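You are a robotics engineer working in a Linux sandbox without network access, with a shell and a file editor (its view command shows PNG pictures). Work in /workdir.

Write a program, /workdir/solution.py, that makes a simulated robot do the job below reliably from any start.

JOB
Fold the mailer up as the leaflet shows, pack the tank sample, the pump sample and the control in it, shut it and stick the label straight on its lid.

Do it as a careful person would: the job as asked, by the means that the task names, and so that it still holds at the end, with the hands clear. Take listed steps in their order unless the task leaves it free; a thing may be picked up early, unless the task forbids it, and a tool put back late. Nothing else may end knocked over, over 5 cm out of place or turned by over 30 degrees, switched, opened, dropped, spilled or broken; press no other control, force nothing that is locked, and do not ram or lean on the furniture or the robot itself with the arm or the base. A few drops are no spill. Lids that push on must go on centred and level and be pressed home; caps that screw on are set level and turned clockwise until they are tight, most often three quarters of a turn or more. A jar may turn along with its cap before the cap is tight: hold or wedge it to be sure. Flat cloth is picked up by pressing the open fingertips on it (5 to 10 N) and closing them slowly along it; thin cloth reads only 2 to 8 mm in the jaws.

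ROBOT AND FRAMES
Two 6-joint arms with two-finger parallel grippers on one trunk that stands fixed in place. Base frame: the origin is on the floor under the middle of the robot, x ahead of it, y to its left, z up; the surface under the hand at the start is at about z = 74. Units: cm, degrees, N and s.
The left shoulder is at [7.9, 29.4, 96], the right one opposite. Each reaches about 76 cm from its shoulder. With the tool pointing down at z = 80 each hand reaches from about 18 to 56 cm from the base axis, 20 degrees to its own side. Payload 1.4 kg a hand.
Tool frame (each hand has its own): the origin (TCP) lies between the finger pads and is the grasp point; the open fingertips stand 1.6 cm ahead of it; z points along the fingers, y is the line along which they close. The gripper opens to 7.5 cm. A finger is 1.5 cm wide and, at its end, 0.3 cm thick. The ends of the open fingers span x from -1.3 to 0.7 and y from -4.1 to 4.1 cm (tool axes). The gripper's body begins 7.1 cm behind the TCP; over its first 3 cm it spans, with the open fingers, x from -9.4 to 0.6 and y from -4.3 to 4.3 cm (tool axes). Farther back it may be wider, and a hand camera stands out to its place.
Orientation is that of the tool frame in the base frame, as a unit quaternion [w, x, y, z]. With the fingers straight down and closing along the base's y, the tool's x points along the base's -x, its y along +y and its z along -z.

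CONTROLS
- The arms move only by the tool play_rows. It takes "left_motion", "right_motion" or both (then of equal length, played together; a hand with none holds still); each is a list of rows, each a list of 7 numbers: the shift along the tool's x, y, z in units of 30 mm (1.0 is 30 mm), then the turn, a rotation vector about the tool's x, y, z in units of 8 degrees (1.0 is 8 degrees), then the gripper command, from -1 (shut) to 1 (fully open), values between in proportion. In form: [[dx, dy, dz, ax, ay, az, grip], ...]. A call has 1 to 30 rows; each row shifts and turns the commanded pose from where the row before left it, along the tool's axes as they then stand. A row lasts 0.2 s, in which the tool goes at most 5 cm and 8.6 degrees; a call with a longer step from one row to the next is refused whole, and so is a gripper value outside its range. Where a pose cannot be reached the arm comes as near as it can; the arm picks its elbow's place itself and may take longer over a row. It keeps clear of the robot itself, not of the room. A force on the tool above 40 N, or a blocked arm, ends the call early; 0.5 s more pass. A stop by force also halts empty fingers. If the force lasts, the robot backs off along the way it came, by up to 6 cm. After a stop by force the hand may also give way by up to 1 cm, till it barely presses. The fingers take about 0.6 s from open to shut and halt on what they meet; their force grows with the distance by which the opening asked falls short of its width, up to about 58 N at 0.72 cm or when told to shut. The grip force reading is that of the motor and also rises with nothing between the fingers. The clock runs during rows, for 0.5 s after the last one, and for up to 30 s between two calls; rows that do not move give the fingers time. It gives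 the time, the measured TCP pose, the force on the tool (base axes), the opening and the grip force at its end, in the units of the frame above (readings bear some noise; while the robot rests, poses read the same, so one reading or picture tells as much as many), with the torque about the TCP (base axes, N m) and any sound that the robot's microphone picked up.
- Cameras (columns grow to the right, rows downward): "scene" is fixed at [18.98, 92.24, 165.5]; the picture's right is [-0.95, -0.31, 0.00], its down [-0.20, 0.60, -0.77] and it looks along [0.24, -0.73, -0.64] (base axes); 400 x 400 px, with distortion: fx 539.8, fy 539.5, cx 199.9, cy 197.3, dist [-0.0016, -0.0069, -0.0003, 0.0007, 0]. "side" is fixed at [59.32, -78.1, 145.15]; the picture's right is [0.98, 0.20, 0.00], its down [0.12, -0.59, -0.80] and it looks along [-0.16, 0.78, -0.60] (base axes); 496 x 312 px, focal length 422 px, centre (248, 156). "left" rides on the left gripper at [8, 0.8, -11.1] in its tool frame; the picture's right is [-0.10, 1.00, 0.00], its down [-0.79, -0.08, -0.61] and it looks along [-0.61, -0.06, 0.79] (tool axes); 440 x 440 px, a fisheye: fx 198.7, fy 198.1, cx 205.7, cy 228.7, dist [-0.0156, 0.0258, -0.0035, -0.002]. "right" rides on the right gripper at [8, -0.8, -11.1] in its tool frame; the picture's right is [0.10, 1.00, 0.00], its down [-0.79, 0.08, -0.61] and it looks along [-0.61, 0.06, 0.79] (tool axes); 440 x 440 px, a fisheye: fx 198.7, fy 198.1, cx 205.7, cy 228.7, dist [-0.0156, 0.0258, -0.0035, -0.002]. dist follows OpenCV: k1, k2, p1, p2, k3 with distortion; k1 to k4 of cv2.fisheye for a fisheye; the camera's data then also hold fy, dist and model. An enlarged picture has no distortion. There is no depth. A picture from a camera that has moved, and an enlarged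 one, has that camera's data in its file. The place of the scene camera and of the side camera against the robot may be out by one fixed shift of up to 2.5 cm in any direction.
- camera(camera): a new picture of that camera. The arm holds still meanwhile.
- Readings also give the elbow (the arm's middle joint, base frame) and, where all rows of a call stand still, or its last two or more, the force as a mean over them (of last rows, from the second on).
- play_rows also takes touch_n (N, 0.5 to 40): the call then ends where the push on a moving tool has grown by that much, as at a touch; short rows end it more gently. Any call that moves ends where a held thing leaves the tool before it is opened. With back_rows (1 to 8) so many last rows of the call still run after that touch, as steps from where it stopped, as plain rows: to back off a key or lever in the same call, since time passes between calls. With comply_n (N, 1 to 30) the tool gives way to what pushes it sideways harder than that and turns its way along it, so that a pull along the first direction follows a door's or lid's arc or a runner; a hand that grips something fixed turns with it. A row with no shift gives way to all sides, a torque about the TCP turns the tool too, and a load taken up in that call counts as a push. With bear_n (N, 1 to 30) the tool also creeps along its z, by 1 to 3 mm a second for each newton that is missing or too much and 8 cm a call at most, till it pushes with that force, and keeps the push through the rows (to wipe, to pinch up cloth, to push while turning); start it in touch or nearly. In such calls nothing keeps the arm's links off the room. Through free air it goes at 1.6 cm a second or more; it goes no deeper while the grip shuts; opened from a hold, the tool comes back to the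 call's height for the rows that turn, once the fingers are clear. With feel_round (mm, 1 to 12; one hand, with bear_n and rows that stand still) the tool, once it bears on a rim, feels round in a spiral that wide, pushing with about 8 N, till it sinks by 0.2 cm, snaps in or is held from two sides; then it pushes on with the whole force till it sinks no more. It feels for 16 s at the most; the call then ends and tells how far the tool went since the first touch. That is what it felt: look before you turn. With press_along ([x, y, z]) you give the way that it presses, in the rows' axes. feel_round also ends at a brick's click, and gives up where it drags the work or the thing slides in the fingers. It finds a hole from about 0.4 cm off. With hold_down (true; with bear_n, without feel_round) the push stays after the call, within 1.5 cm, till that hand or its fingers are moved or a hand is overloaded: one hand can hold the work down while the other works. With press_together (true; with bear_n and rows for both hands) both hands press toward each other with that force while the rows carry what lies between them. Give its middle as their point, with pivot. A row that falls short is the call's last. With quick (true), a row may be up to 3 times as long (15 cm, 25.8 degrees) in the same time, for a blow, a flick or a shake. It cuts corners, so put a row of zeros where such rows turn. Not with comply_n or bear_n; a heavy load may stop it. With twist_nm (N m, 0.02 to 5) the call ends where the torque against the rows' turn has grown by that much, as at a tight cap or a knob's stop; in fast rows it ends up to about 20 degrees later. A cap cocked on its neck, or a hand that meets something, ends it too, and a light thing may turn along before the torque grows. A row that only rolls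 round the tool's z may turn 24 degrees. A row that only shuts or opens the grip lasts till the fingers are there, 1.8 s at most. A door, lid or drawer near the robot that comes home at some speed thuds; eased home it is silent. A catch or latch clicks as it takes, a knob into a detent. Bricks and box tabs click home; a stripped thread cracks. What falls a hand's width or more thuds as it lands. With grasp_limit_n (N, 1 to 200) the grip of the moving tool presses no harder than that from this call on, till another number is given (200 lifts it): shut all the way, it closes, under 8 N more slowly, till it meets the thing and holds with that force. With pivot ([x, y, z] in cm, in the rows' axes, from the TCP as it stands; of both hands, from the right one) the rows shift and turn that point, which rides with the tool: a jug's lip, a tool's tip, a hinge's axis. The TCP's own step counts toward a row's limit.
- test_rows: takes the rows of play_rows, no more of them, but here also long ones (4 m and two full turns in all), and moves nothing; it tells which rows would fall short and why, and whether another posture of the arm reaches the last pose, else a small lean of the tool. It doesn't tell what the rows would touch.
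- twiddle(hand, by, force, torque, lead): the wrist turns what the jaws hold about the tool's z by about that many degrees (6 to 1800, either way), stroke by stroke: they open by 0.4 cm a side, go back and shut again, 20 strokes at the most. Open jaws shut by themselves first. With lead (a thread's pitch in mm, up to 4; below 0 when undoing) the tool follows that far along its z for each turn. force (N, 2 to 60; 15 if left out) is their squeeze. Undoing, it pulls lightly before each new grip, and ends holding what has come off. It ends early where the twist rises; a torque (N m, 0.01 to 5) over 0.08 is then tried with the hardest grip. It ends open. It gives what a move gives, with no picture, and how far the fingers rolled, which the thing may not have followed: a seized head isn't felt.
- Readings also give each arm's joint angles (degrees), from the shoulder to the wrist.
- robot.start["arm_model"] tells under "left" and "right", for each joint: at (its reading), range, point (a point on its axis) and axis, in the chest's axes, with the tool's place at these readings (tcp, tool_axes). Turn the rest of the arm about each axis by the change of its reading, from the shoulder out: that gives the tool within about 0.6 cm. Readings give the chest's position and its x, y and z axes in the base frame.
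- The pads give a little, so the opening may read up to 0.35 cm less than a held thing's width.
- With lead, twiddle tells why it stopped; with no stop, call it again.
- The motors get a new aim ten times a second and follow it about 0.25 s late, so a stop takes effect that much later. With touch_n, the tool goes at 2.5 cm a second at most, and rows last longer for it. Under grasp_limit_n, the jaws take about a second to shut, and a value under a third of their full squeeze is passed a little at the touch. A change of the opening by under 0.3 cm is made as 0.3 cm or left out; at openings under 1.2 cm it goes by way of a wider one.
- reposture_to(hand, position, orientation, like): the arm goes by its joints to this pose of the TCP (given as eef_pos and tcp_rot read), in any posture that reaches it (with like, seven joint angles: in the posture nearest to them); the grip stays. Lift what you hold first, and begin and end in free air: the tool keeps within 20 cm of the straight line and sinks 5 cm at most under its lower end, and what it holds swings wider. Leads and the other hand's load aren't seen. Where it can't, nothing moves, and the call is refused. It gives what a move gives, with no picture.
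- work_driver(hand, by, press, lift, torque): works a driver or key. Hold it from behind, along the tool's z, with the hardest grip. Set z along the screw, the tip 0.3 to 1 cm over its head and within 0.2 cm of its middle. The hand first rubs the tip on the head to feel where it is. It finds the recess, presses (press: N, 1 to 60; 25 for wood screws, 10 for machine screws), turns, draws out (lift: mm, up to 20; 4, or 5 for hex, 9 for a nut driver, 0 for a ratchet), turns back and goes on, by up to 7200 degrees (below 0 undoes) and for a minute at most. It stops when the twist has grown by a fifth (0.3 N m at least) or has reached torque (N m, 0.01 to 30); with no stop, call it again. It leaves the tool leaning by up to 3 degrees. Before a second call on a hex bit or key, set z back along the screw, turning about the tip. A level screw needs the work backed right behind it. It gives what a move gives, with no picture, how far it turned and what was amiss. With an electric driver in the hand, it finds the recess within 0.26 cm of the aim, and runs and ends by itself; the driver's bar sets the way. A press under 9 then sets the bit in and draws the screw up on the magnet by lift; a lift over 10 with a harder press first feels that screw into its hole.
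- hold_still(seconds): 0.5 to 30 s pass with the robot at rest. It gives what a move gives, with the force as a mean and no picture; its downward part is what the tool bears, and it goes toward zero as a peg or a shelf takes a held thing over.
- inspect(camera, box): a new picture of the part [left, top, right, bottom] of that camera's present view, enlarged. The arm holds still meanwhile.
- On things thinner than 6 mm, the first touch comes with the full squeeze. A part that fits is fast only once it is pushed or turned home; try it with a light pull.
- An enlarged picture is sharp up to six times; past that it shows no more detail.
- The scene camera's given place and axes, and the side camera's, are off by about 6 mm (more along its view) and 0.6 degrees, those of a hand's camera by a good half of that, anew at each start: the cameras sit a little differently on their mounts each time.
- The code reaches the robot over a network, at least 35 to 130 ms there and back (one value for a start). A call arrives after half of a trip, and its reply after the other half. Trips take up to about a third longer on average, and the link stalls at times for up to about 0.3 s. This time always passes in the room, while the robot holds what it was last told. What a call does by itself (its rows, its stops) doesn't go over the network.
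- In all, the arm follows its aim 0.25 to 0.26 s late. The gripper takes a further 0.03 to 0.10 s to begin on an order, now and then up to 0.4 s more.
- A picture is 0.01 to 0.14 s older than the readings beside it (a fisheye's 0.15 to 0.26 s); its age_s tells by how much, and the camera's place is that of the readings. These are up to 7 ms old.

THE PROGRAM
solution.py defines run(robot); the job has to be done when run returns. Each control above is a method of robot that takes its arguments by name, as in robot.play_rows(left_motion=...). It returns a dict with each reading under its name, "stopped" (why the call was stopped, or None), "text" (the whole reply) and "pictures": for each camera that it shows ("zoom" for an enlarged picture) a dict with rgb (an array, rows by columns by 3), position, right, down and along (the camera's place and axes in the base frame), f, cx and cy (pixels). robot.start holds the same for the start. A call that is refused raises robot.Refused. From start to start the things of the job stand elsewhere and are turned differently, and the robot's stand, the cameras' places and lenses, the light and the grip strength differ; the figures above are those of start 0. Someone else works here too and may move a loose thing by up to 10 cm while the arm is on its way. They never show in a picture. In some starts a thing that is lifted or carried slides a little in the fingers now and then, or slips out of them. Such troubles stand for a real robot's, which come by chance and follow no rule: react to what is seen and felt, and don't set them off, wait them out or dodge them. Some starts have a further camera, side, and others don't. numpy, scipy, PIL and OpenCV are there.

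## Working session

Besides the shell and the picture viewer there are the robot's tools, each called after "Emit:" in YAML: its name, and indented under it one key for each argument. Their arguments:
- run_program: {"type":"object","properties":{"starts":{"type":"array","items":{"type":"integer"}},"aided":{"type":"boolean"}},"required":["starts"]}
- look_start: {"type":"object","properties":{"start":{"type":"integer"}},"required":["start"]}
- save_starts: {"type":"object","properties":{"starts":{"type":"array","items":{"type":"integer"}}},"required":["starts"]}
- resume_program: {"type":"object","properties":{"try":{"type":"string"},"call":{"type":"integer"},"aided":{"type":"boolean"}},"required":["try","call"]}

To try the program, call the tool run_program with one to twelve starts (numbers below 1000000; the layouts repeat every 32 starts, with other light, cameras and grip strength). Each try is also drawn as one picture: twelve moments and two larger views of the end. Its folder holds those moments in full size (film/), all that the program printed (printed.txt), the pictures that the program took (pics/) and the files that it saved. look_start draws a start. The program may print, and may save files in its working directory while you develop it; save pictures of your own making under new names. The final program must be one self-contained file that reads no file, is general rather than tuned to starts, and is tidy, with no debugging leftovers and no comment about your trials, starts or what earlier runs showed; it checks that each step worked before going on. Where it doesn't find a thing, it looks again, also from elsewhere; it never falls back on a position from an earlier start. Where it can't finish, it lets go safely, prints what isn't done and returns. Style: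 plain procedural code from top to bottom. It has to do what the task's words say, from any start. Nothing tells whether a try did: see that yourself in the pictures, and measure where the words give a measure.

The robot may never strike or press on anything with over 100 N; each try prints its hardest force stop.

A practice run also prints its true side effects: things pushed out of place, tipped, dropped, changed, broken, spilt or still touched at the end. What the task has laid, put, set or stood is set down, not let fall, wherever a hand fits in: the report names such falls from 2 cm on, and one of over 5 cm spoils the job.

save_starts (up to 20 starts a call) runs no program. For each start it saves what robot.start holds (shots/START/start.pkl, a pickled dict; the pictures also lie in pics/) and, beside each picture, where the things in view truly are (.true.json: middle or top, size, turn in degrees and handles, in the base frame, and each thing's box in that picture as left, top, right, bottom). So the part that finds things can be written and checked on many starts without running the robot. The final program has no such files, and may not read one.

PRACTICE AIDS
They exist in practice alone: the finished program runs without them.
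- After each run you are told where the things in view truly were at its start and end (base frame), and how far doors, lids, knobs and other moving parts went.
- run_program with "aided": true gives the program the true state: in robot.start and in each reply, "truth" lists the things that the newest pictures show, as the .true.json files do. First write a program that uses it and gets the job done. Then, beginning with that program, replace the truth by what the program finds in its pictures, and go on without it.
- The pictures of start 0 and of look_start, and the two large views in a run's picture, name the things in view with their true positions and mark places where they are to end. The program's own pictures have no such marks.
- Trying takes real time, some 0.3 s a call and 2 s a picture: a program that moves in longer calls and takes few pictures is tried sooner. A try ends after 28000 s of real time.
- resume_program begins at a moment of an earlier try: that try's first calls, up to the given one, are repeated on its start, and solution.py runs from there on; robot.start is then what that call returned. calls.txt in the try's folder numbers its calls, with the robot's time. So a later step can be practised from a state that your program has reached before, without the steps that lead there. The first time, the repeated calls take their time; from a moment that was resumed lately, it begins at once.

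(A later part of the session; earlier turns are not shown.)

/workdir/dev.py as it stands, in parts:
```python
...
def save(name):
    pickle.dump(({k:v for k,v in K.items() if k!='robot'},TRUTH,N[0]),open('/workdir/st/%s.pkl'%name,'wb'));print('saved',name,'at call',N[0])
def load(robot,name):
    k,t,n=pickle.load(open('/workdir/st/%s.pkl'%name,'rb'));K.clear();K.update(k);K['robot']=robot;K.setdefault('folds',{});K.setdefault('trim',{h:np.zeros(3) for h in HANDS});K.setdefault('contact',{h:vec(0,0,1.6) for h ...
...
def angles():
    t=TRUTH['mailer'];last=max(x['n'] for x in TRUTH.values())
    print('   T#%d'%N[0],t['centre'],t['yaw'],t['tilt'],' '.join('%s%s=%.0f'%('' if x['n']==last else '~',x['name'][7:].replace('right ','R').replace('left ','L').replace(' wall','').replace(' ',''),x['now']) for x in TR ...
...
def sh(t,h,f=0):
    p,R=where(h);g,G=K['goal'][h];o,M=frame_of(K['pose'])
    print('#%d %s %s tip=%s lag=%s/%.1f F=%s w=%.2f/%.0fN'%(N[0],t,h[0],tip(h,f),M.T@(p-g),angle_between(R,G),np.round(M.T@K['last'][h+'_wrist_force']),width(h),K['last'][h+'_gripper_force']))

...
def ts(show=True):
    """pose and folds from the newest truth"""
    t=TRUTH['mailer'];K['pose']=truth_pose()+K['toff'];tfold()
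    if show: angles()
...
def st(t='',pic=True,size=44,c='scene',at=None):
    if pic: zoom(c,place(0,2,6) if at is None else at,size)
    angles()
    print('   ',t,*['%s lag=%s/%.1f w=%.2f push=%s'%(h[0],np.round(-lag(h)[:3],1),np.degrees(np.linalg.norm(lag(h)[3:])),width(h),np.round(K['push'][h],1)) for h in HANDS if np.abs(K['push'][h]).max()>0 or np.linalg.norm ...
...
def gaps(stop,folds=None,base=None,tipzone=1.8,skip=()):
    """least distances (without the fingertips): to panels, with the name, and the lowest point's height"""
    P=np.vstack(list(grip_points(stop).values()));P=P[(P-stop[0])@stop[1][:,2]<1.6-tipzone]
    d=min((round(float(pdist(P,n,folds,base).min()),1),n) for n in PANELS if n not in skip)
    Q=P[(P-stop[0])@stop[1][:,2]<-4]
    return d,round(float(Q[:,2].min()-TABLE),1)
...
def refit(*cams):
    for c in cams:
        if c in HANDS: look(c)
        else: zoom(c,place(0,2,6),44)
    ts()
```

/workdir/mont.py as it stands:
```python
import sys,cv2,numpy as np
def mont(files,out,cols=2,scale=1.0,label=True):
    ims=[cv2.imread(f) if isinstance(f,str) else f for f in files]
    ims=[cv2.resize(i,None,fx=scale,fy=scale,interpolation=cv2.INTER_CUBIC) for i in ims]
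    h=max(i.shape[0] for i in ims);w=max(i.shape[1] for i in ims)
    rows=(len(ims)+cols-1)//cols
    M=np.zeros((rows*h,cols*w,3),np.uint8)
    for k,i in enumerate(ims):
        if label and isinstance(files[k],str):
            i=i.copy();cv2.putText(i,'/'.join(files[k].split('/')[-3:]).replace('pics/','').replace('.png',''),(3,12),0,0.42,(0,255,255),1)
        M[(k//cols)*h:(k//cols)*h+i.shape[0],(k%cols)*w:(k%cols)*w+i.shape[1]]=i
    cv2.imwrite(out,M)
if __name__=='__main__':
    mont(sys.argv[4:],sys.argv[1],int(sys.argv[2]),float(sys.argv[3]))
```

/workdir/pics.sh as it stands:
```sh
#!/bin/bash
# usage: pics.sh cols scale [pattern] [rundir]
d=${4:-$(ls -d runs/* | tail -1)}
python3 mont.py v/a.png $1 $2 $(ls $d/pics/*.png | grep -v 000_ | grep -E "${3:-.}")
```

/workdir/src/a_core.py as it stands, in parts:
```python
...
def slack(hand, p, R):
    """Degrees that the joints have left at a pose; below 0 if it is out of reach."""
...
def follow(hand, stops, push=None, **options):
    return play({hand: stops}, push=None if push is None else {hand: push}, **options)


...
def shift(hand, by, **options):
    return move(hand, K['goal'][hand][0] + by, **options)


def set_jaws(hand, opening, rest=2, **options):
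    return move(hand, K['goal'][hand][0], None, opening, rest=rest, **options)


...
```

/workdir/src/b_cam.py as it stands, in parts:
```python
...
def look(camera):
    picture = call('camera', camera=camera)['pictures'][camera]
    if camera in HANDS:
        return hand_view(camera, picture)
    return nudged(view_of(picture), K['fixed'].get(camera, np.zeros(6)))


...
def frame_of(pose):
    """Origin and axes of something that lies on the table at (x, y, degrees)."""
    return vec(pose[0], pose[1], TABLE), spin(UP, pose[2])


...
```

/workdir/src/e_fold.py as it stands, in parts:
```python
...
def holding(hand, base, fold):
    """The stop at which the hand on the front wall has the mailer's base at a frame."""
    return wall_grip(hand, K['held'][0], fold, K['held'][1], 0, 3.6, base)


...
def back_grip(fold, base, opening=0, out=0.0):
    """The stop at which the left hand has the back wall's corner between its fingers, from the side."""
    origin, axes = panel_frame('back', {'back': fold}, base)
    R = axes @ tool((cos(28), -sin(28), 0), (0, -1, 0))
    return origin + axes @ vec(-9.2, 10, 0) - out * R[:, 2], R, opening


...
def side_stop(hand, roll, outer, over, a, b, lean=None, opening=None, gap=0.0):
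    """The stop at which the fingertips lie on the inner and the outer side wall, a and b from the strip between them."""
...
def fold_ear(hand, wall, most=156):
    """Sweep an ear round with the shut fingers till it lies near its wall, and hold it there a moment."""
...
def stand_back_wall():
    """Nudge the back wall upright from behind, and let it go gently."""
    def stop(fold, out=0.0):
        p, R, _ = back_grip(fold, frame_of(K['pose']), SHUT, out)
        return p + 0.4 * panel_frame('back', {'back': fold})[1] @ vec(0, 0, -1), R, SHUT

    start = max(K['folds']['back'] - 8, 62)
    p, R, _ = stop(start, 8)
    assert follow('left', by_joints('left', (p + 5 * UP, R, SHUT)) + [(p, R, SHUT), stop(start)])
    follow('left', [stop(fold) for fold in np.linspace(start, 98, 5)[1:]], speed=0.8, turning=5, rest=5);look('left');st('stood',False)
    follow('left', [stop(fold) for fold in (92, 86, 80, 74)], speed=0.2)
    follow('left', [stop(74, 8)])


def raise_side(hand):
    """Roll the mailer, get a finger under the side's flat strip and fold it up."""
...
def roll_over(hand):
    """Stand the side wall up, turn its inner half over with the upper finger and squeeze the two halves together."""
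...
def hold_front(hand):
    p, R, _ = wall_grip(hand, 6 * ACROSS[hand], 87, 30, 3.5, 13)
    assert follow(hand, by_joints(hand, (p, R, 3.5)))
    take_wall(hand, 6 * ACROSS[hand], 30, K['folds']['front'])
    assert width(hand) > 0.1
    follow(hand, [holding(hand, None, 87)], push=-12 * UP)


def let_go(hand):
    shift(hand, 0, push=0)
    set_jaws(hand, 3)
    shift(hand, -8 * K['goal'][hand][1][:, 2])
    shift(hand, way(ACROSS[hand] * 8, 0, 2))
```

Emit:
resume_program:
  try: "030_start29"
  call: 58
  aided: true

```text
start 29: the program ran to its end; ended at 181 s after 44 calls; force stops 0; side effects: lab box front is still touched; picture: runs/071_start29/film.png
truly, at the start (base frame, cm): mailer middle [39.6, -6.9, 74.1], turned -90.0 degrees; tank sample middle [58.1, 24.5, 75.7], turned -67.0 degrees; mailer inside top [40.0, -6.9, 74.3], turned -90.0 degrees; pump sample middle [47.1, 17.0, 75.7], turned -46.0 degrees; control middle [58.3, 9.7, 75.7], turned 124.0 degrees; label middle [48.1, -35.8, 81.5], turned -74.0 degrees; mailer right outer wall middle [39.6, -18.6, 74.1], turned to -0.0 degrees (shut 90.0, open 0.0); mailer right front ear middle [31.7, -17.6, 74.1], turned to -0.0 degrees (shut 90.0, open 0.0); mailer right wall top middle [39.6, -21.9, 74.1], turned to -0.0 degrees (shut 90.0, open 0.0); red lead middle [38.4, 56.0, 74.2]; mailer right inner wall middle [39.6, -25.0, 74.1], turned to -0.0 degrees (shut 90.0, open 0.0); white lead middle [38.4, 44.0, 74.2]; mailer front wall middle [31.6, -6.9, 74.1], turned to 0.0 degrees (shut 90.0, open 0.0); mailer right back ear middle [47.5, -17.6, 74.1], turned to 0.0 degrees (shut 90.0, open 0.0); mailer back wall middle [47.7, -6.9, 74.1], turned to -0.0 degrees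 (shut 90.0, open 0.0); red plug middle [50.4, 53.8, 74.6], turned -90.0 degrees
truly, at the end (base frame, cm): mailer middle [42.3, -3.7, 74.2], turned -88.0 degrees; tank sample middle [58.1, 24.5, 75.7], turned -67.0 degrees; mailer inside top [42.7, -3.7, 74.3], turned -88.0 degrees; pump sample middle [46.7, 18.9, 75.7], turned -48.0 degrees; control middle [55.7, 16.8, 75.7], turned 79.0 degrees; label middle [48.1, -35.8, 81.5], turned -74.0 degrees; mailer left front ear middle [36.6, 6.8, 76.9], turned to -0.9 degrees (shut 90.0, open 0.0); mailer front wall middle [36.9, -3.9, 77.0], turned to 86.5 degrees (shut 90.0, open 0.0); mailer left outer wall middle [41.9, 8.0, 74.2], turned to 1.0 degrees (shut 90.0, open 0.0); mailer right front ear middle [39.4, -12.1, 77.0], turned to 96.2 degrees (shut 90.0, open 0.0); mailer right wall top middle [42.7, -18.7, 74.2], turned to 1.1 degrees (shut 90.0, open 0.0); mailer right outer wall middle [42.6, -15.5, 74.2], turned to 0.6 degrees (shut 90.0, open 0.0); mailer right inner wall middle [42.8, -21.9, 74.4], turned to 1.1 degrees (shut 90.0, open 0.0); mailer left wall top middle [41.8, 11.2, 74.3], turned to 8.9 degrees (shut 90.0, open 0.0); mailer right back ear middle [47.2, -12.3, 77.7], turned to 84.0 degrees (shut 90.0, open 0.0); mailer left back ear middle [48.5, 7.2, 76.5], turned to -0.8 degrees (shut 90.0, open 0.0)
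truly, parts that move: mailer right outer wall turns from 90 (shut) to 0 (open) degrees: -0 at the start, -0.1 to 2.6 on the way, 0.6 at the end; mailer right front ear turns from 90 (shut) to 0 (open) degrees: -0 at the start, -4.2 to 165.1 on the way, 96.2 at the end; mailer right wall top turns from 90 (shut) to 0 (open) degrees: -0 at the start, -0.1 to 10.6 on the way, 1.1 at the end; mailer right inner wall turns from 90 (shut) to 0 (open) degrees: -0 at the start, -0 to 9 on the way, 1.1 at the end; mailer front wall turns from 90 (shut) to 0 (open) degrees: 0 at the start, 0 to 137.8 on the way, 86.5 at the end; mailer right back ear turns from 90 (shut) to 0 (open) degrees: 0 at the start, -1.2 to 144.8 on the way, 84 at the end; mailer back wall turns from 90 (shut) to 0 (open) degrees: -0 at the start, -0.3 to 137.1 on the way, 58.3 at the end; mailer left front ear turns from 90 (shut) to 0 (open) degrees: 0 at the start, -1 to 0 on the way, -0.9 at the end
   T#59 [42.6, -6.8, 74.2] -90.0 0 front=51
   T#65 [39.9, -1.8, 80.2] -61.0 24 Router=3 Rwalltop=10 Rinner=9 front=64
    rolled r lag=[0.3 0.1 0]/1.9 w=0.20 push=[0 0 0 0 0 0]
   T#68 [39.8, -2.0, 80.2] -62.0 23 Router=3 Rwalltop=9 ~Rinner=9 front=67 Lbackear=2 lid=-1 Llidwing=2
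    clamped l lag=[0.2 0.5 -0.3]/0.5 w=0.23 push=[0 0 0 0 0 0] r lag=[0.2 0 -0.1]/1.7 w=0.20 push=[0 0 0 0 0 0]
   T#71 [39.0, -3.3, 82.0] -75.0 44 Rfrontear=-4 Rwalltop=1 ~Rinner=9 front=138 back=14 Louter=-1 Lbackear=2 lid=-1 Llidwing=2
    creased l lag=[0.2 0.5 -0.3]/1.5 w=0.23 push=[0 0 0 0 0 0] r lag=[-0.5 -0.1 -0.1]/0.3 w=0.20 push=[0 0 0 0 0 0]
   T#76 [41.8, -3.0, 74.5] -89.0 2 ~Rfrontear=-1 ~Rwalltop=1 ~Rinner=1 front=80 back=137 Louter=2 Lfrontear=-1 Lbackear=-3 Lwalltop=21 Linner=12 Rlidwing=1
    over l lag=[-0.5 -0.5 0.1]/2.3 w=0.23 push=[-2.5 0 -5 0 0 0] r lag=[0 0.1 -0.1]/0.1 w=3.00 push=[0 0 0 0 0 0]
   T#80 [42.0, -3.8, 74.1] -90.0 0 Rfrontear=-1 Rwalltop=1 Rinner=1 ~front=80 ~back=88 Lfrontear=-1 Lwalltop=9 Linner=1 ~Rlidwing=1
saved walls at call 80
   T#86 [41.9, -3.9, 74.2] -90.0 0 Rfrontear=-1 Rwalltop=1 Rinner=1 front=86 back=77 Lfrontear=-1 Lwalltop=9 Linner=1 ~Rlidwing=1
   T#91 [42.0, -3.8, 74.2] -89.0 0 Rfrontear=-1 Rwalltop=1 ~Rinner=1 front=86 Rbackear=145 back=57 Louter=1 Lfrontear=-1 Lwalltop=9 ~Linner=1 Rlidwing=1
    ear l lag=[0 0 -0.1]/0.5 w=0.23 push=[0 0 -12 0 0 0] r lag=[0.4 -0.2 0.4]/1.6 w=0.00 push=[2.1 1.2 -0.5 0 0 0]
   T#94 [42.0, -3.8, 74.2] -89.0 0 Rfrontear=-1 Rwalltop=1 Rinner=1 front=86 Rbackear=84 ~back=57 Louter=1 Lfrontear=-1 Lwalltop=9 ~Linner=1 Rlidwing=1
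   T#99 [42.3, -3.7, 74.2] -88.0 0 Rfrontear=165 Rwalltop=1 Rinner=1 front=86 Rbackear=84 back=58 Louter=1 Lwalltop=9 ~Linner=1 ~Rlidwing=1
    ear l lag=[0.1 0 -0.1]/1.2 w=0.23 push=[0 0 -12 0 0 0] r lag=[-0.6 0.1 -0.2]/1.6 w=0.00 push=[-2.2 1.2 -0.1 0 0 0]
   T#102 [42.3, -3.7, 74.2] -88.0 0 Rfrontear=96 Rwalltop=1 Rinner=1 front=86 Rbackear=84 ~back=58 Louter=1 Lwalltop=9 ~Linner=1 ~Rlidwing=1
saved earsR at call 102
```

```bash
cd /workdir; cat > solution.py <<'E'
import sys; sys.path.insert(0,'/workdir')
from dev import *
def run(robot):
    load(robot,'earsR')
    shift('right',way(6,0,3));let_go('left');refit('left')
    hold_front('right');refit('right')
    fold_ear('left','back',154);refit('left')
    fold_ear('left','front',144);refit('left');save('earsL')
    stand_back_wall();refit('left');save('stood')
    raise_side('left');ts();save('raisedL')
    roll_over('left');save('preclick')
    set_jaws('left',0);look('left');st('shut',True)
    set_jaws('left',2.5);look('left');st('open',False)
E
```

```text
(no output)
```

Emit:
resume_program:
  try: "071_start29"
  call: 102
  aided: true

```text
start 29: the program crashed; ended at 237 s after 29 calls; force stops 0; side effects: lab box front is still touched; picture: runs/072_start29/film.png
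truly, at the start (base frame, cm): mailer middle [39.6, -6.9, 74.1], turned -90.0 degrees; tank sample middle [58.1, 24.5, 75.7], turned -67.0 degrees; mailer inside top [40.0, -6.9, 74.3], turned -90.0 degrees; pump sample middle [47.1, 17.0, 75.7], turned -46.0 degrees; control middle [58.3, 9.7, 75.7], turned 124.0 degrees; label middle [48.1, -35.8, 81.5], turned -74.0 degrees; mailer right outer wall middle [39.6, -18.6, 74.1], turned to -0.0 degrees (shut 90.0, open 0.0); mailer right front ear middle [31.7, -17.6, 74.1], turned to -0.0 degrees (shut 90.0, open 0.0); mailer right wall top middle [39.6, -21.9, 74.1], turned to -0.0 degrees (shut 90.0, open 0.0); red lead middle [38.4, 56.0, 74.2]; mailer right inner wall middle [39.6, -25.0, 74.1], turned to -0.0 degrees (shut 90.0, open 0.0); white lead middle [38.4, 44.0, 74.2]; mailer front wall middle [31.6, -6.9, 74.1], turned to 0.0 degrees (shut 90.0, open 0.0); mailer right back ear middle [47.5, -17.6, 74.1], turned to 0.0 degrees (shut 90.0, open 0.0); mailer back wall middle [47.7, -6.9, 74.1], turned to -0.0 degrees (shut 90.0, open 0.0); red plug middle [50.4, 53.8, 74.6], turned -90.0 degrees
truly, at the end (base frame, cm): mailer middle [42.5, -4.0, 74.2], turned -90.0 degrees; tank sample middle [58.1, 24.5, 75.7], turned -67.0 degrees; mailer inside top [42.9, -4.0, 74.3], turned -90.0 degrees; pump sample middle [46.7, 18.9, 75.7], turned -48.0 degrees; control middle [55.7, 16.8, 75.7], turned 79.0 degrees; label middle [48.1, -35.8, 81.5], turned -74.0 degrees; mailer right front ear middle [39.4, -12.2, 77.0], turned to 96.2 degrees (shut 90.0, open 0.0); mailer front wall middle [37.2, -3.9, 77.0], turned to 87.0 degrees (shut 90.0, open 0.0); mailer left lid wing middle [53.5, 5.8, 83.3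], turned to -1.5 degrees (shut 90.0, open 0.0); mailer right outer wall middle [42.4, -15.7, 74.2], turned to 0.9 degrees (shut 90.0, open 0.0); mailer right back ear middle [47.1, -12.7, 77.7], turned to 83.9 degrees (shut 90.0, open 0.0); mailer right wall top middle [42.4, -19.0, 74.3], turned to 1.0 degrees (shut 90.0, open 0.0); mailer back wall middle [49.2, -4.0, 76.6], turned to 58.2 degrees (shut 90.0, open 0.0); mailer left back ear middle [47.3, 4.8, 77.7], turned to 81.2 degrees (shut 90.0, open 0.0); mailer right inner wall middle [42.4, -22.1, 74.4], turned to 1.1 degrees (shut 90.0, open 0.0); mailer left front ear middle [39.5, 4.5, 77.0], turned to 91.8 degrees (shut 90.0, open 0.0)
truly, parts that move: mailer right outer wall turns from 90 (shut) to 0 (open) degrees: -0 at the start, -0.1 to 2.6 on the way, 0.9 at the end; mailer right front ear turns from 90 (shut) to 0 (open) degrees: -0 at the start, -4.2 to 165.1 on the way, 96.2 at the end; mailer right wall top turns from 90 (shut) to 0 (open) degrees: -0 at the start, -0.1 to 10.6 on the way, 1 at the end; mailer right inner wall turns from 90 (shut) to 0 (open) degrees: -0 at the start, -0 to 9 on the way, 1.1 at the end; mailer front wall turns from 90 (shut) to 0 (open) degrees: 0 at the start, 0 to 137.8 on the way, 87 at the end; mailer right back ear turns from 90 (shut) to 0 (open) degrees: 0 at the start, -1.2 to 144.8 on the way, 83.9 at the end; mailer back wall turns from 90 (shut) to 0 (open) degrees: -0 at the start, -0.3 to 137.1 on the way, 58.2 at the end; mailer left front ear turns from 90 (shut) to 0 (open) degrees: 0 at the start, -1 to 157.8 on the way, 91.8 at the end
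   T#108 [42.2, -3.8, 74.1] -89.0 0 Rfrontear=96 Rwalltop=1 Rinner=1 ~front=80 Rbackear=84 ~back=58 Lwalltop=9 Linner=1 ~Rlidwing=1
   T#114 [42.2, -3.8, 74.2] -89.0 0 Rfrontear=96 Rwalltop=1 Rinner=1 front=87 Rbackear=84 back=58 Lwalltop=9 Linner=1 ~Rlidwing=1
   T#119 [42.4, -4.0, 74.2] -90.0 0 Router=1 Rfrontear=96 ~Rwalltop=1 ~Rinner=1 front=87 Rbackear=84 back=58 Lbackear=140 Lwalltop=9 ~Linner=1 ~Rlidwing=1 Llidwing=1
    ear l lag=[0.4 0.6 -0.1]/1.3 w=0.00 push=[2 -1.1 -1.2 0 0 0] r lag=[-0.2 0 -0.3]/1.0 w=0.23 push=[0 0 -12 0 0 0]
   T#122 [42.4, -4.0, 74.2] -90.0 0 Router=1 Rfrontear=96 Rwalltop=1 ~Rinner=1 front=87 Rbackear=84 ~back=58 Lbackear=81 Lwalltop=9 Linner=1 ~Rlidwing=1 ~Llidwing=1
   T#127 [42.5, -4.0, 74.2] -90.0 0 Rfrontear=96 Rwalltop=1 ~Rinner=1 front=87 Rbackear=84 ~back=58 Lfrontear=158 Lbackear=81 Lwalltop=9 Linner=1 ~Rlidwing=1 ~Llidwing=1
    ear l lag=[-0.6 -0.2 -0.1]/1.2 w=0.00 push=[-2 -1.4 -0.1 0 0 0] r lag=[-0.1 0 -0.3]/1.2 w=0.23 push=[0 0 -12 0 0 0]
   T#130 [42.5, -4.0, 74.2] -90.0 0 Rfrontear=96 Rwalltop=1 ~Rinner=1 front=87 Rbackear=84 ~back=58 Lfrontear=92 Lbackear=81 Lwalltop=9 Linner=1 ~Rlidwing=1 ~Llidwing=1
saved earsL at call 130
   ! 131 left hand out of reach, approached as far as the arm can: row 14 (row 14: joint 4 at its end (1 is at the shoulder); short by 0.7 cm and 4.0 degrees)
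Traceback (most recent call last):
  File "solution.py", line 9, in run
    stand_back_wall();refit('left');save('stood')
    ~~~~~~~~~~~~~~~^^
  File "/workdir/src/e_fold.py", line 210, in stand_back_wall
    assert follow('left', by_joints('left', (p + 5 * UP, R, SHUT)) + [(p, R, SHUT), stop(start)])
           ~~~~~~^^^^^^^^^^^^^^^^^^^^^^^^^^^^^^^^^^^^^^^^^^^^^^^^^^^^^^^^^^^^^^^^^^^^^^^^^^^^^^^^
AssertionError
```

```bash
cd /workdir; cat >> src/e_fold.py <<'E'


def slide(hand, pose):
    """Slide the mailer to a pose by its front wall."""
    follow(hand, [holding(hand, None, 87)], push=0)
    assert follow(hand, [holding(hand, frame_of(pose), 87)], speed=2, turning=5)
    follow(hand, [holding(hand, frame_of(pose), 87)], push=-12 * UP, rest=1)
    K['pose'] = pose
E
sed -i "s/start = max(K\['folds'\]\['back'\] - 8, 62)/start = K['folds']['back'] - 6/" src/e_fold.py
cat > t.py <<'E'
from dev import *
load(None,'earsL')
for pose in((39,-3,-90),(39,-3,-75),(38,-3,-70),(40,0,-70),(39,3,-75)):
    K['pose']=vec(*pose);base=frame_of(K['pose'])
    print(pose,[(round(slack('left',*back_grip(b,base,0,o)[:2])),gaps(back_grip(b,base,0,o))[1]) for b,o in((48,8),(48,0),(55,0),(70,0),(98,0))],round(slack('right',*holding('right',base,87)[:2])))
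E
python3 t.py
cat > solution.py <<'E'
import sys; sys.path.insert(0,'/workdir')
from dev import *
def run(robot):
    load(robot,'earsL')
    shift('left',way(-8,0,3))
    slide('right',vec(38.5,-3,-72));refit('right')
    stand_back_wall();refit('left');save('stood')
    slide('right',vec(42,-3,-90));refit('left')
    raise_side('left');ts();save('raisedL')
    roll_over('left');save('preclick')
    set_jaws('left',0);look('left');st('shut',True)
    set_jaws('left',2.5);look('left');st('open',False)
E
```

```text
(39, -3, -90) [(-12, 3.8), (0, 1.0), (12, 1.2), (16, 1.6), (24, 1.9)] 33
(39, -3, -75) [(10, 3.8), (11, 1.0), (14, 1.2), (21, 1.6), (29, 1.9)] 41
(38, -3, -70) [(10, 3.8), (12, 1.0), (16, 1.2), (24, 1.6), (22, 1.9)] 37
(40, 0, -70) [(11, 3.8), (11, 1.0), (14, 1.2), (21, 1.6), (25, 1.9)] 41
(39, 3, -75) [(8, 3.8), (10, 1.0), (12, 1.2), (17, 1.6), (27, 1.9)] 48
```

Emit:
resume_program:
  try: "072_start29"
  call: 130
  aided: true

```text
start 29: the program ran to its end; ended at 293 s after 44 calls; force stops 0; side effects: lab box front is still touched; lab box left side is still touched; lab box left inner is still touched; picture: runs/073_start29/film.png
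truly, at the start (base frame, cm): mailer middle [39.6, -6.9, 74.1], turned -90.0 degrees; tank sample middle [58.1, 24.5, 75.7], turned -67.0 degrees; mailer inside top [40.0, -6.9, 74.3], turned -90.0 degrees; pump sample middle [47.1, 17.0, 75.7], turned -46.0 degrees; control middle [58.3, 9.7, 75.7], turned 124.0 degrees; label middle [48.1, -35.8, 81.5], turned -74.0 degrees; mailer right outer wall middle [39.6, -18.6, 74.1], turned to -0.0 degrees (shut 90.0, open 0.0); mailer right front ear middle [31.7, -17.6, 74.1], turned to -0.0 degrees (shut 90.0, open 0.0); mailer right wall top middle [39.6, -21.9, 74.1], turned to -0.0 degrees (shut 90.0, open 0.0); red lead middle [38.4, 56.0, 74.2]; mailer right inner wall middle [39.6, -25.0, 74.1], turned to -0.0 degrees (shut 90.0, open 0.0); white lead middle [38.4, 44.0, 74.2]; mailer front wall middle [31.6, -6.9, 74.1], turned to 0.0 degrees (shut 90.0, open 0.0); mailer right back ear middle [47.5, -17.6, 74.1], turned to 0.0 degrees (shut 90.0, open 0.0); mailer back wall middle [47.7, -6.9, 74.1], turned to -0.0 degrees (shut 90.0, open 0.0); red plug middle [50.4, 53.8, 74.6], turned -90.0 degrees
truly, at the end (base frame, cm): mailer middle [43.8, -3.7, 74.3], turned -91.0 degrees; tank sample middle [58.1, 24.5, 75.7], turned -67.0 degrees; mailer inside top [44.2, -3.7, 74.4], turned -91.0 degrees; pump sample middle [48.0, 19.6, 75.7], turned -41.0 degrees; control middle [55.7, 16.8, 75.7], turned 79.0 degrees; label middle [48.1, -35.8, 81.5], turned -74.0 degrees; mailer left front ear middle [40.8, 4.8, 77.2], turned to 90.1 degrees (shut 90.0, open 0.0); mailer left inner wall middle [43.8, 3.9, 77.9], turned to 121.2 degrees (shut 90.0, open 0.0); mailer left outer wall middle [43.8, 5.1,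 77.3], turned to 90.2 degrees (shut 90.0, open 0.0); mailer right front ear middle [40.6, -11.9, 77.0], turned to 96.0 degrees (shut 90.0, open 0.0); mailer left wall top middle [43.8, 4.8, 80.4], turned to 44.7 degrees (shut 90.0, open 0.0); mailer left back ear middle [47.5, 4.8, 77.6], turned to 89.7 degrees (shut 90.0, open 0.0); mailer front wall middle [38.4, -3.6, 77.1], turned to 86.8 degrees (shut 90.0, open 0.0); mailer right outer wall middle [43.6, -15.4, 74.2], turned to 0.9 degrees (shut 90.0, open 0.0); mailer right back ear middle [47.3, -12.5, 77.4], turned to 83.8 degrees (shut 90.0, open 0.0); mailer back wall middle [49.6, -3.8, 77.1], turned to 75.6 degrees (shut 90.0, open 0.0)
truly, parts that move: mailer right outer wall turns from 90 (shut) to 0 (open) degrees: -0 at the start, -0 to 8.2 on the way, 0.9 at the end; mailer right front ear turns from 90 (shut) to 0 (open) degrees: -0 at the start, -0 to 96.2 on the way, 96 at the end; mailer right wall top turns from 90 (shut) to 0 (open) degrees: -0 at the start, -0 to 2.9 on the way, 1.2 at the end; mailer right inner wall turns from 90 (shut) to 0 (open) degrees: -0 at the start, -0 to 2.3 on the way, 1.3 at the end; mailer front wall turns from 90 (shut) to 0 (open) degrees: 0 at the start, 0 to 92.7 on the way, 86.8 at the end; mailer right back ear turns from 90 (shut) to 0 (open) degrees: 0 at the start, 0 to 84 on the way, 83.8 at the end; mailer back wall turns from 90 (shut) to 0 (open) degrees: -0 at the start, -0 to 92.7 on the way, 75.6 at the end; mailer left front ear turns from 90 (shut) to 0 (open) degrees: -0.9 at the start, -0.9 to 157.8 on the way, 90.1 at the end
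.3 w=4.95 push=[0 0 0 0 0 0] r lag=[-0.2 -0.2 -0.3]/0.7 w=0.23 push=[0 0 -12 0 0 0]
   T#158 [43.4, -3.5, 74.2] -90.0 0 Rfrontear=96 Rwalltop=1 Rinner=1 front=87 Rbackear=84 back=74 Louter=46 ~Lfrontear=92 ~Lbackear=81 Lwalltop=9 Linner=1 ~Rlidwing=1 ~Llidwing=4
saved raisedL at call 158
   T#161 [43.4, -3.5, 74.1] -90.0 0 Rfrontear=96 ~Rwalltop=1 ~Rinner=1 front=87 Rbackear=84 ~back=74 Louter=90 Lfrontear=92 Lbackear=93 Lwalltop=41 Linner=14 ~Rlidwing=1 Llidwing=4
    (50, 52) l lag=[-0.7 0.2 -0.7]/2.0 w=5.35 push=[0 -3.2 -3.8 0 0 0] r lag=[-0.2 -0.2 -0.3]/0.7 w=0.23 push=[0 0 -12 0 0 0]
   T#163 [43.4, -3.5, 74.1] -90.0 0 Rfrontear=96 ~Rwalltop=1 ~Rinner=1 front=87 Rbackear=84 ~back=74 Louter=90 Lfrontear=94 Lbackear=98 Lwalltop=66 Linner=28 ~Rlidwing=1 Llidwing=4
    (90, 45) l lag=[-0.3 0.9 -0.5]/1.4 w=5.38 push=[0 0 -5 0 0 0] r lag=[-0.2 -0.2 -0.3]/0.7 w=0.23 push=[0 0 -12 0 0 0]
   T#165 [43.4, -3.5, 74.1] -90.0 0 Rfrontear=96 ~Rwalltop=1 ~Rinner=1 front=87 Rbackear=84 back=74 Louter=90 Lfrontear=92 Lbackear=92 Lwalltop=58 Linner=84 ~Rlidwing=1 ~Llidwing=4
    125 l lag=[-0.7 0.4 -1.5]/1.8 w=4.52 push=[0 0 -6.3 0 0 0] r lag=[-0.2 -0.2 -0.3]/0.7 w=0.23 push=[0 0 -12 0 0 0]
   ! 166 stopped in row 7 (left hand): the held thing left the tool; the commanded pose is now the measured one
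   T#167 [43.5, -3.5, 74.2] -90.0 0 Rfrontear=96 ~Rwalltop=1 ~Rinner=1 front=87 Rbackear=84 back=74 Louter=89 Lfrontear=91 Lbackear=89 Lwalltop=51 Linner=108 ~Rlidwing=1 ~Llidwing=4
    155 l lag=[0 0 0]/0.0 w=2.61 push=[0 0 0 0 0 0] r lag=[0 -0.2 0]/0.8 w=0.23 push=[0 0 -12 0 0 0]
   T#169 [43.8, -3.8, 74.2] -91.0 1 Rfrontear=96 Rwalltop=1 ~Rinner=1 front=87 Rbackear=84 ~back=74 Louter=90 Lfrontear=90 Lbackear=90 Lwalltop=57 Linner=123 ~Rlidwing=1 ~Llidwing=4
    180 l lag=[-0.3 0 -0.3]/3.2 w=1.32 push=[0 0 -3 0 0 0] r lag=[0.2 -0.4 0]/1.3 w=0.23 push=[0 0 -12 0 0 0]
saved preclick at call 169
   T#172 [43.8, -3.8, 74.3] -91.0 1 Rfrontear=96 Rwalltop=1 ~Rinner=1 front=87 Rbackear=84 ~back=74 Louter=90 Lfrontear=90 Lbackear=90 Lwalltop=56 Linner=123 ~Rlidwing=1 ~Llidwing=4
    shut l lag=[-0.3 0 -0.2]/3.3 w=1.25 push=[0 0 -3 0 0 0] r lag=[0.2 -0.4 0]/1.4 w=0.23 push=[0 0 -12 0 0 0]
   T#174 [43.8, -3.7, 74.3] -91.0 1 Rfrontear=96 ~Rwalltop=1 ~Rinner=1 front=87 Rbackear=84 back=76 Louter=90 Lfrontear=90 Lbackear=90 Lwalltop=45 Linner=121 ~Rlidwing=1 ~Llidwing=4
    open l lag=[-0.3 -0.4 -0.2]/2.2 w=2.57 push=[0 0 -3 0 0 0] r lag=[0.2 -0.3 0]/1.3 w=0.23 push=[0 0 -12 0 0 0]
```

```bash
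cd /workdir; head -14 runs/073_start29/printed.txt | cut -c1-230; ls runs/073_start29/pics | grep png | tr '\n' ' '; ./pics.sh 4 0.75
```

```text
   T#135 [39.7, -2.8, 74.1] -72.0 0 Rfrontear=96 Rwalltop=1 Rinner=1 front=86 Rbackear=84 back=59 Lfrontear=92 ~Lbackear=81 ~Lwalltop=9 Linner=1 ~Rlidwing=1 Llidwing=1
   T#138 [39.6, -2.8, 74.3] -72.0 2 Rfrontear=96 ~Rwalltop=1 ~Rinner=1 front=88 Rbackear=84 back=93 Lfrontear=92 Lbackear=81 Lwalltop=9 ~Linner=1 ~Rlidwing=1 Llidwing=16
    stood l lag=[1.4 0.6 0.4]/2.7 w=0.00 push=[0 0 0 0 0 0] r lag=[-0.1 0 -0.3]/0.3 w=0.23 push=[0 0 -12 0 0 0]
   T#141 [39.6, -2.8, 74.2] -71.0 0 Rfrontear=96 Rwalltop=1 ~Rinner=1 front=86 Rbackear=84 ~back=83 ~Lfrontear=92 Lbackear=81 Lwalltop=9 Linner=1 ~Rlidwing=1 Llidwing=4
saved stood at call 141
   T#145 [43.2, -3.0, 74.2] -89.0 0 Rfrontear=96 Rwalltop=1 ~Rinner=1 front=87 Rbackear=84 ~back=83 Lfrontear=92 Lbackear=81 Lwalltop=9 Linner=1 ~Rlidwing=1 ~Llidwing=4
   T#149 [43.0, -3.8, 76.8] -89.0 13 Router=8 Rfrontear=96 Rwalltop=3 Rinner=2 front=87 Rbackear=84 back=75 ~Lfrontear=92 ~Lbackear=81 Lwalltop=9 Linner=1 ~Rlidwing=1 ~Llidwing=4
    lifted l lag=[-0.1 0.1 0.1]/0.6 w=0.00 push=[0 0 0 0 0 0] r lag=[-0.2 -0.2 -0.6]/1.2 w=0.23 push=[0 0 -1 0 0 0]
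   T#154 [43.4, -3.6, 74.2] -90.0 0 Rfrontear=96 ~Rwalltop=3 ~Rinner=2 front=87 Rbackear=84 ~back=75 Louter=90 Lfrontear=92 Lbackear=89 Lwalltop=16 Linner=6 ~Rlidwing=1 Llidwing=4
    raised l lag=[-0.3 -0.5 0.5]/2.0 w=0.00 push=[0 -3 0 0 0 0] r lag=[-0.2 -0.3 -0.3]/0.7 w=0.23 push=[0 0 -12 0 0 0]
   T#158 [43.4, -3.5, 74.2] -90.0 0 Rfrontear=96 Rwalltop=1 Rinner=1 front=87 Rbackear=84 back=74 Louter=46 ~Lfrontear=92 ~Lbackear=81 Lwalltop=9 Linner=1 ~Rlidwing=1 ~Llidwing=4
    rest l lag=[0.1 0 -0.1]/0.3 w=4.95 push=[0 0 0 0 0 0] r lag=[-0.2 -0.2 -0.3]/0.7 w=0.23 push=[0 0 -12 0 0 0]
   T#158 [43.4, -3.5, 74.2] -90.0 0 Rfrontear=96 Rwalltop=1 Rinner=1 front=87 Rbackear=84 back=74 Louter=46 ~Lfrontear=92 ~Lbackear=81 Lwalltop=9 Linner=1 ~Rlidwing=1 ~Llidwing=4
saved raisedL at call 158
166_left.png 171_right.png 175_left.png 178_left.png 182_left.png 187_left.png 192_left.png 197_left.png 200_left.png 202_left.png 204_left.png 206_left.png 209_left.png 211_left.png 212_zoom.png 214_left.png 
```

View /workdir/v/a.png

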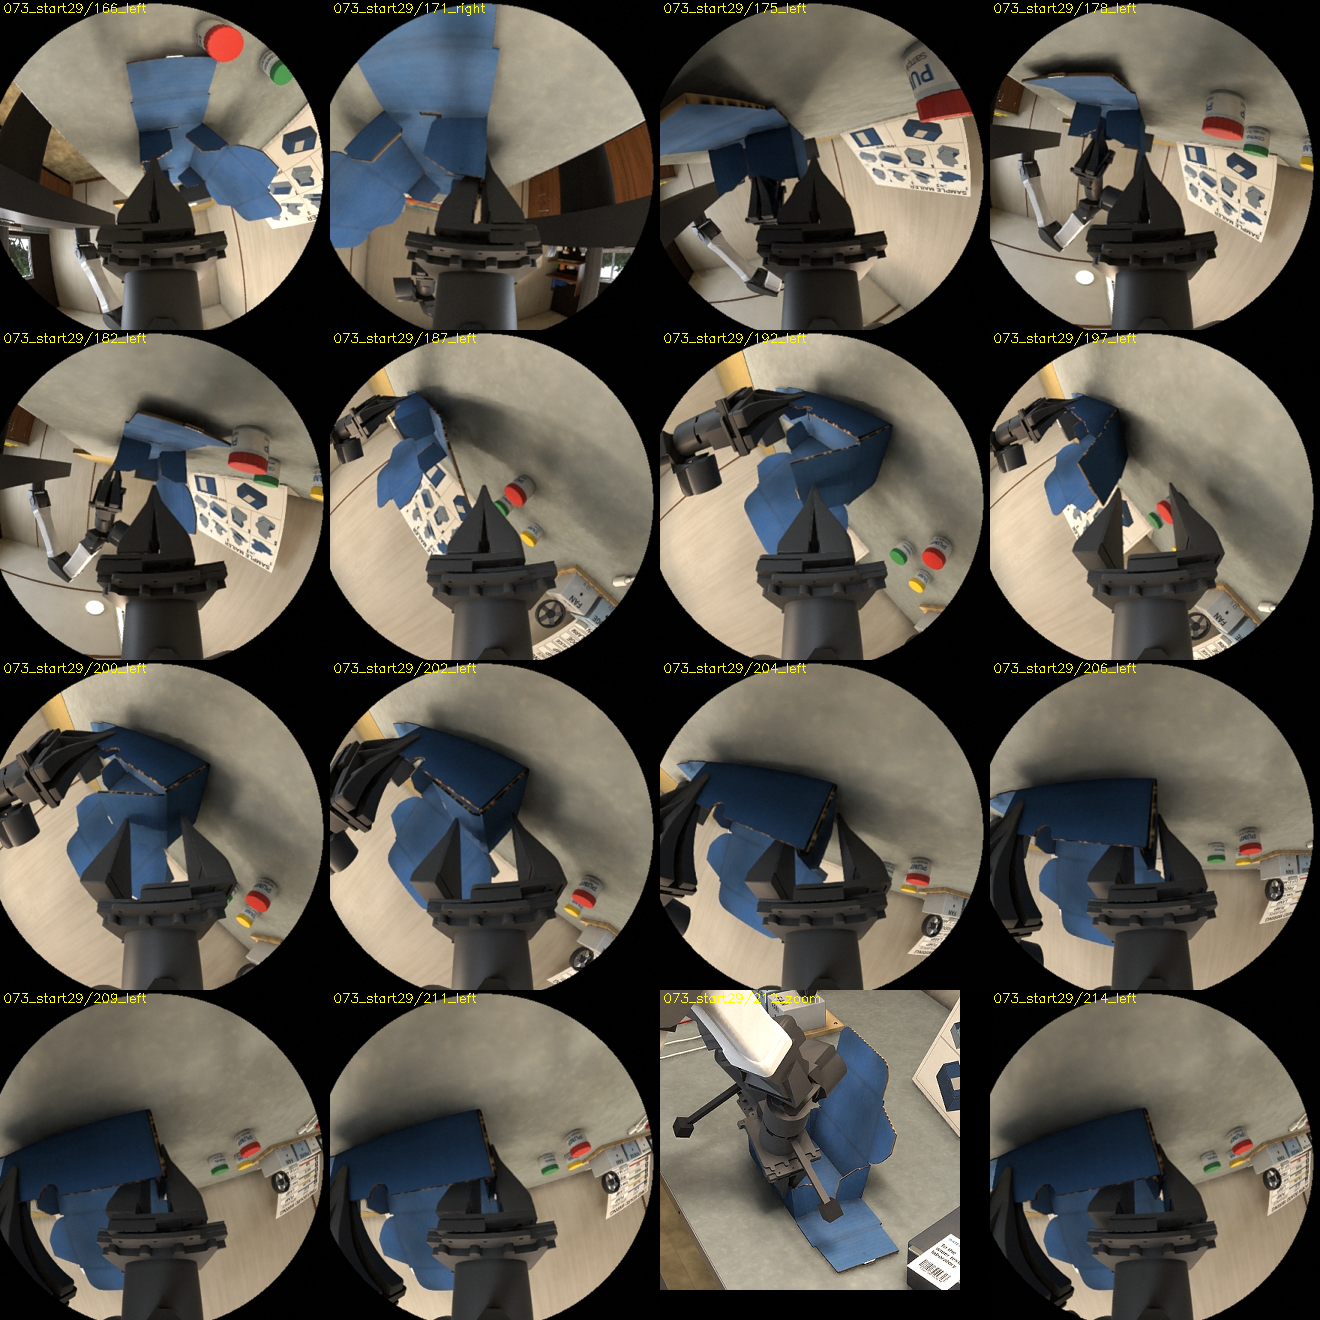

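```bash
cd /workdir; cat > solution.py <<'E'
import sys; sys.path.insert(0,'/workdir')
from dev import *
def run(robot):
    load(robot,'preclick');h='left';ts()
    def s(t): look(h);sh(t,h);angles();print('     ',K['last'].get('sound'),[k for k in K['last'] if not k.startswith(('left_','right_'))] if t=='start' else '')
    s('start')
    p,R,_=side_stop(h,0,90,180,3.0,2.8,0)
    follow(h,[(p,R,1.6)],push=0,speed=0.5,rest=1);s('aligned')
    for lim in(8,14):
        follow(h,[(p,R,0)],grasp_limit_n=lim,rest=2,push=0);s('shut%d'%lim)
        for f in(12,24):
            follow(h,[(p-1.0*UP,R,0)],push=-f*UP,speed=0.3,rest=3);s('down%d'%f)
        follow(h,[(p-0.5*UP,R,0)],push=-3*UP);follow(h,[(p-0.5*UP,R,1.5),(p,R,1.5)],rest=2,push=0,speed=0.5);s('loose')
    set_jaws(h,2.5);s('open')
E
```

```text
(no output)
```

Emit:
resume_program:
  try: "073_start29"
  call: 169
  aided: true

```text
start 29: the program ran to its end; ended at 310 s after 23 calls; force stops 1, the hardest at 40 N; side effects: lab box front is still touched; lab box left inner is still touched; picture: runs/074_start29/film.png
truly, at the start (base frame, cm): mailer middle [39.6, -6.9, 74.1], turned -90.0 degrees; tank sample middle [58.1, 24.5, 75.7], turned -67.0 degrees; mailer inside top [40.0, -6.9, 74.3], turned -90.0 degrees; pump sample middle [47.1, 17.0, 75.7], turned -46.0 degrees; control middle [58.3, 9.7, 75.7], turned 124.0 degrees; label middle [48.1, -35.8, 81.5], turned -74.0 degrees; mailer right outer wall middle [39.6, -18.6, 74.1], turned to -0.0 degrees (shut 90.0, open 0.0); mailer right front ear middle [31.7, -17.6, 74.1], turned to -0.0 degrees (shut 90.0, open 0.0); mailer right wall top middle [39.6, -21.9, 74.1], turned to -0.0 degrees (shut 90.0, open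 0.0); red lead middle [38.4, 56.0, 74.2]; mailer right inner wall middle [39.6, -25.0, 74.1], turned to -0.0 degrees (shut 90.0, open 0.0); white lead middle [38.4, 44.0, 74.2]; mailer front wall middle [31.6, -6.9, 74.1], turned to 0.0 degrees (shut 90.0, open 0.0); mailer right back ear middle [47.5, -17.6, 74.1], turned to 0.0 degrees (shut 90.0, open 0.0); mailer back wall middle [47.7, -6.9, 74.1], turned to -0.0 degrees (shut 90.0, open 0.0); red plug middle [50.4, 53.8, 74.6], turned -90.0 degrees
truly, at the end (base frame, cm): mailer middle [43.8, -3.1, 74.3], turned -90.0 degrees; tank sample middle [58.1, 24.5, 75.7], turned -67.0 degrees; mailer inside top [44.2, -3.1, 74.5], turned -90.0 degrees; pump sample middle [48.0, 19.6, 75.7], turned -41.0 degrees; control middle [55.7, 16.8, 75.7], turned 79.0 degrees; label middle [48.1, -35.8, 81.5], turned -74.0 degrees; mailer left front ear middle [40.7, 5.3, 77.4], turned to 90.0 degrees (shut 90.0, open 0.0); mailer left outer wall middle [43.8, 5.7, 77.4], turned to 89.9 degrees (shut 90.0, open 0.0); mailer left inner wall middle [43.8, 4.5, 78.0], turned to 116.5 degrees (shut 90.0, open 0.0); mailer right front ear middle [40.6, -11.4, 77.1], turned to 96.0 degrees (shut 90.0, open 0.0); mailer left wall top middle [43.9, 5.3, 80.5], turned to 49.9 degrees (shut 90.0, open 0.0); mailer left back ear middle [47.3, 5.3, 77.6], turned to 89.5 degrees (shut 90.0, open 0.0); mailer front wall middle [38.4, -3.1, 77.2], turned to 86.1 degrees (shut 90.0, open 0.0); mailer right outer wall middle [43.7, -14.9, 74.2], turned to 1.1 degrees (shut 90.0, open 0.0); mailer right back ear middle [47.2, -11.9, 77.3], turned to 83.8 degrees (shut 90.0, open 0.0); mailer back wall middle [49.5, -3.2, 77.1], turned to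 78.8 degrees (shut 90.0, open 0.0)
truly, parts that move: mailer right outer wall turns from 90 (shut) to 0 (open) degrees: -0 at the start, -0 to 8.2 on the way, 1.1 at the end; mailer right front ear turns from 90 (shut) to 0 (open) degrees: -0 at the start, -0 to 96.2 on the way, 96 at the end; mailer right wall top turns from 90 (shut) to 0 (open) degrees: -0 at the start, -0 to 2.9 on the way, 1.2 at the end; mailer right inner wall turns from 90 (shut) to 0 (open) degrees: -0 at the start, -0 to 2.3 on the way, 1.3 at the end; mailer front wall turns from 90 (shut) to 0 (open) degrees: 0 at the start, 0 to 89.1 on the way, 86.1 at the end; mailer right back ear turns from 90 (shut) to 0 (open) degrees: 0 at the start, 0 to 83.9 on the way, 83.8 at the end; mailer back wall turns from 90 (shut) to 0 (open) degrees: -0 at the start, -0 to 92.7 on the way, 78.8 at the end; mailer left front ear turns from 90 (shut) to 0 (open) degrees: 91.8 at the start, 89.9 to 93.6 on the way, 90 at the end
90 Lbackear=90 Lwalltop=46 Linner=122 ~Rlidwing=1 ~Llidwing=4
      None 
#176 down12 l tip=[-8.45 -0.73 1.26] lag=[0.03 -0.69 -0.68]/1.6 F=[-2 -3 12] w=1.72/6N
   T#176 [43.9, -3.6, 74.2] -91.0 0 Rfrontear=96 ~Rwalltop=1 ~Rinner=1 front=86 Rbackear=84 back=76 Louter=90 Lfrontear=90 Lbackear=90 Lwalltop=47 Linner=122 ~Rlidwing=1 ~Llidwing=4
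      None 
   ! 177 stopped in row 3 (left hand): the force on the tool passed its limit at 40 N (the readings are from after the stop); the commanded pose is now the measured one
#178 down24 l tip=[-8.42 -0.55 0.51] lag=[0 0 0]/0.0 F=[-3 -3 2] w=1.72/8N
   T#178 [43.9, -3.6, 74.2] -90.0 0 Rfrontear=96 ~Rwalltop=1 ~Rinner=1 front=86 Rbackear=84 back=76 Louter=90 Lfrontear=90 Lbackear=90 Lwalltop=48 Linner=123 ~Rlidwing=1 ~Llidwing=4
      None 
#181 loose l tip=[-9.16 -0.91 1.35] lag=[-0.65 -0.85 -1.57]/2.7 F=[0 2 -4] w=1.72/7N
   T#181 [43.7, -2.8, 74.7] -90.0 3 Router=1 Rfrontear=96 ~Rwalltop=1 ~Rinner=1 front=88 Rbackear=84 back=77 Louter=90 Lfrontear=90 Lbackear=90 Lwalltop=48 Linner=122 ~Rlidwing=1 ~Llidwing=4
      None 
#183 shut14 l tip=[-9.29 -0.98 1.42] lag=[-0.78 -0.92 -1.5]/2.7 F=[0 0 -3] w=1.32/9N
   T#183 [43.7, -2.8, 74.8] -90.0 3 Router=1 Rfrontear=96 ~Rwalltop=1 ~Rinner=1 front=89 Rbackear=84 back=77 Louter=90 Lfrontear=90 Lbackear=90 Lwalltop=52 Linner=123 ~Rlidwing=1 ~Llidwing=4
      None 
#185 down12 l tip=[-8.81 -1.35 0.46] lag=[-0.32 -1.27 -1.45]/3.5 F=[-1 -1 10] w=1.16/8N
   T#185 [43.4, -3.4, 74.3] -90.0 1 Rfrontear=96 ~Rwalltop=1 ~Rinner=1 front=89 Rbackear=84 back=78 Louter=90 Lfrontear=90 Lbackear=90 Lwalltop=54 Linner=122 ~Rlidwing=1 ~Llidwing=4
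      None 
#187 down24 l tip=[-8.93 -1.65 -0.3] lag=[-0.43 -1.53 -2.18]/5.5 F=[-3 -6 29] w=1.06/16N
   T#187 [43.3, -3.5, 74.1] -91.0 0 Rfrontear=96 ~Rwalltop=1 ~Rinner=1 front=89 Rbackear=84 back=78 Louter=90 Lfrontear=90 Lbackear=90 Lwalltop=56 Linner=122 ~Rlidwing=1 ~Llidwing=4
      None 
#190 loose l tip=[-8.98 -0.69 1.74] lag=[-0.49 -0.65 -1.19]/2.2 F=[2 2 -4] w=1.39/2N
   T#190 [43.8, -3.1, 74.4] -90.0 1 Rfrontear=96 ~Rwalltop=1 ~Rinner=1 front=87 Rbackear=84 back=79 Louter=90 Lfrontear=90 Lbackear=90 Lwalltop=53 Linner=121 ~Rlidwing=1 ~Llidwing=4
      None 
#192 open l tip=[-8.83 -0.74 1.72] lag=[-0.33 -0.69 -1.21]/2.2 F=[1 1 -2] w=2.48/0N
   T#192 [43.8, -3.1, 74.3] -90.0 1 Router=1 Rfrontear=96 ~Rwalltop=1 ~Rinner=1 front=86 Rbackear=84 back=79 Louter=90 Lfrontear=90 Lbackear=90 Lwalltop=50 Linner=116 ~Rlidwing=1 ~Llidwing=4
      None
```

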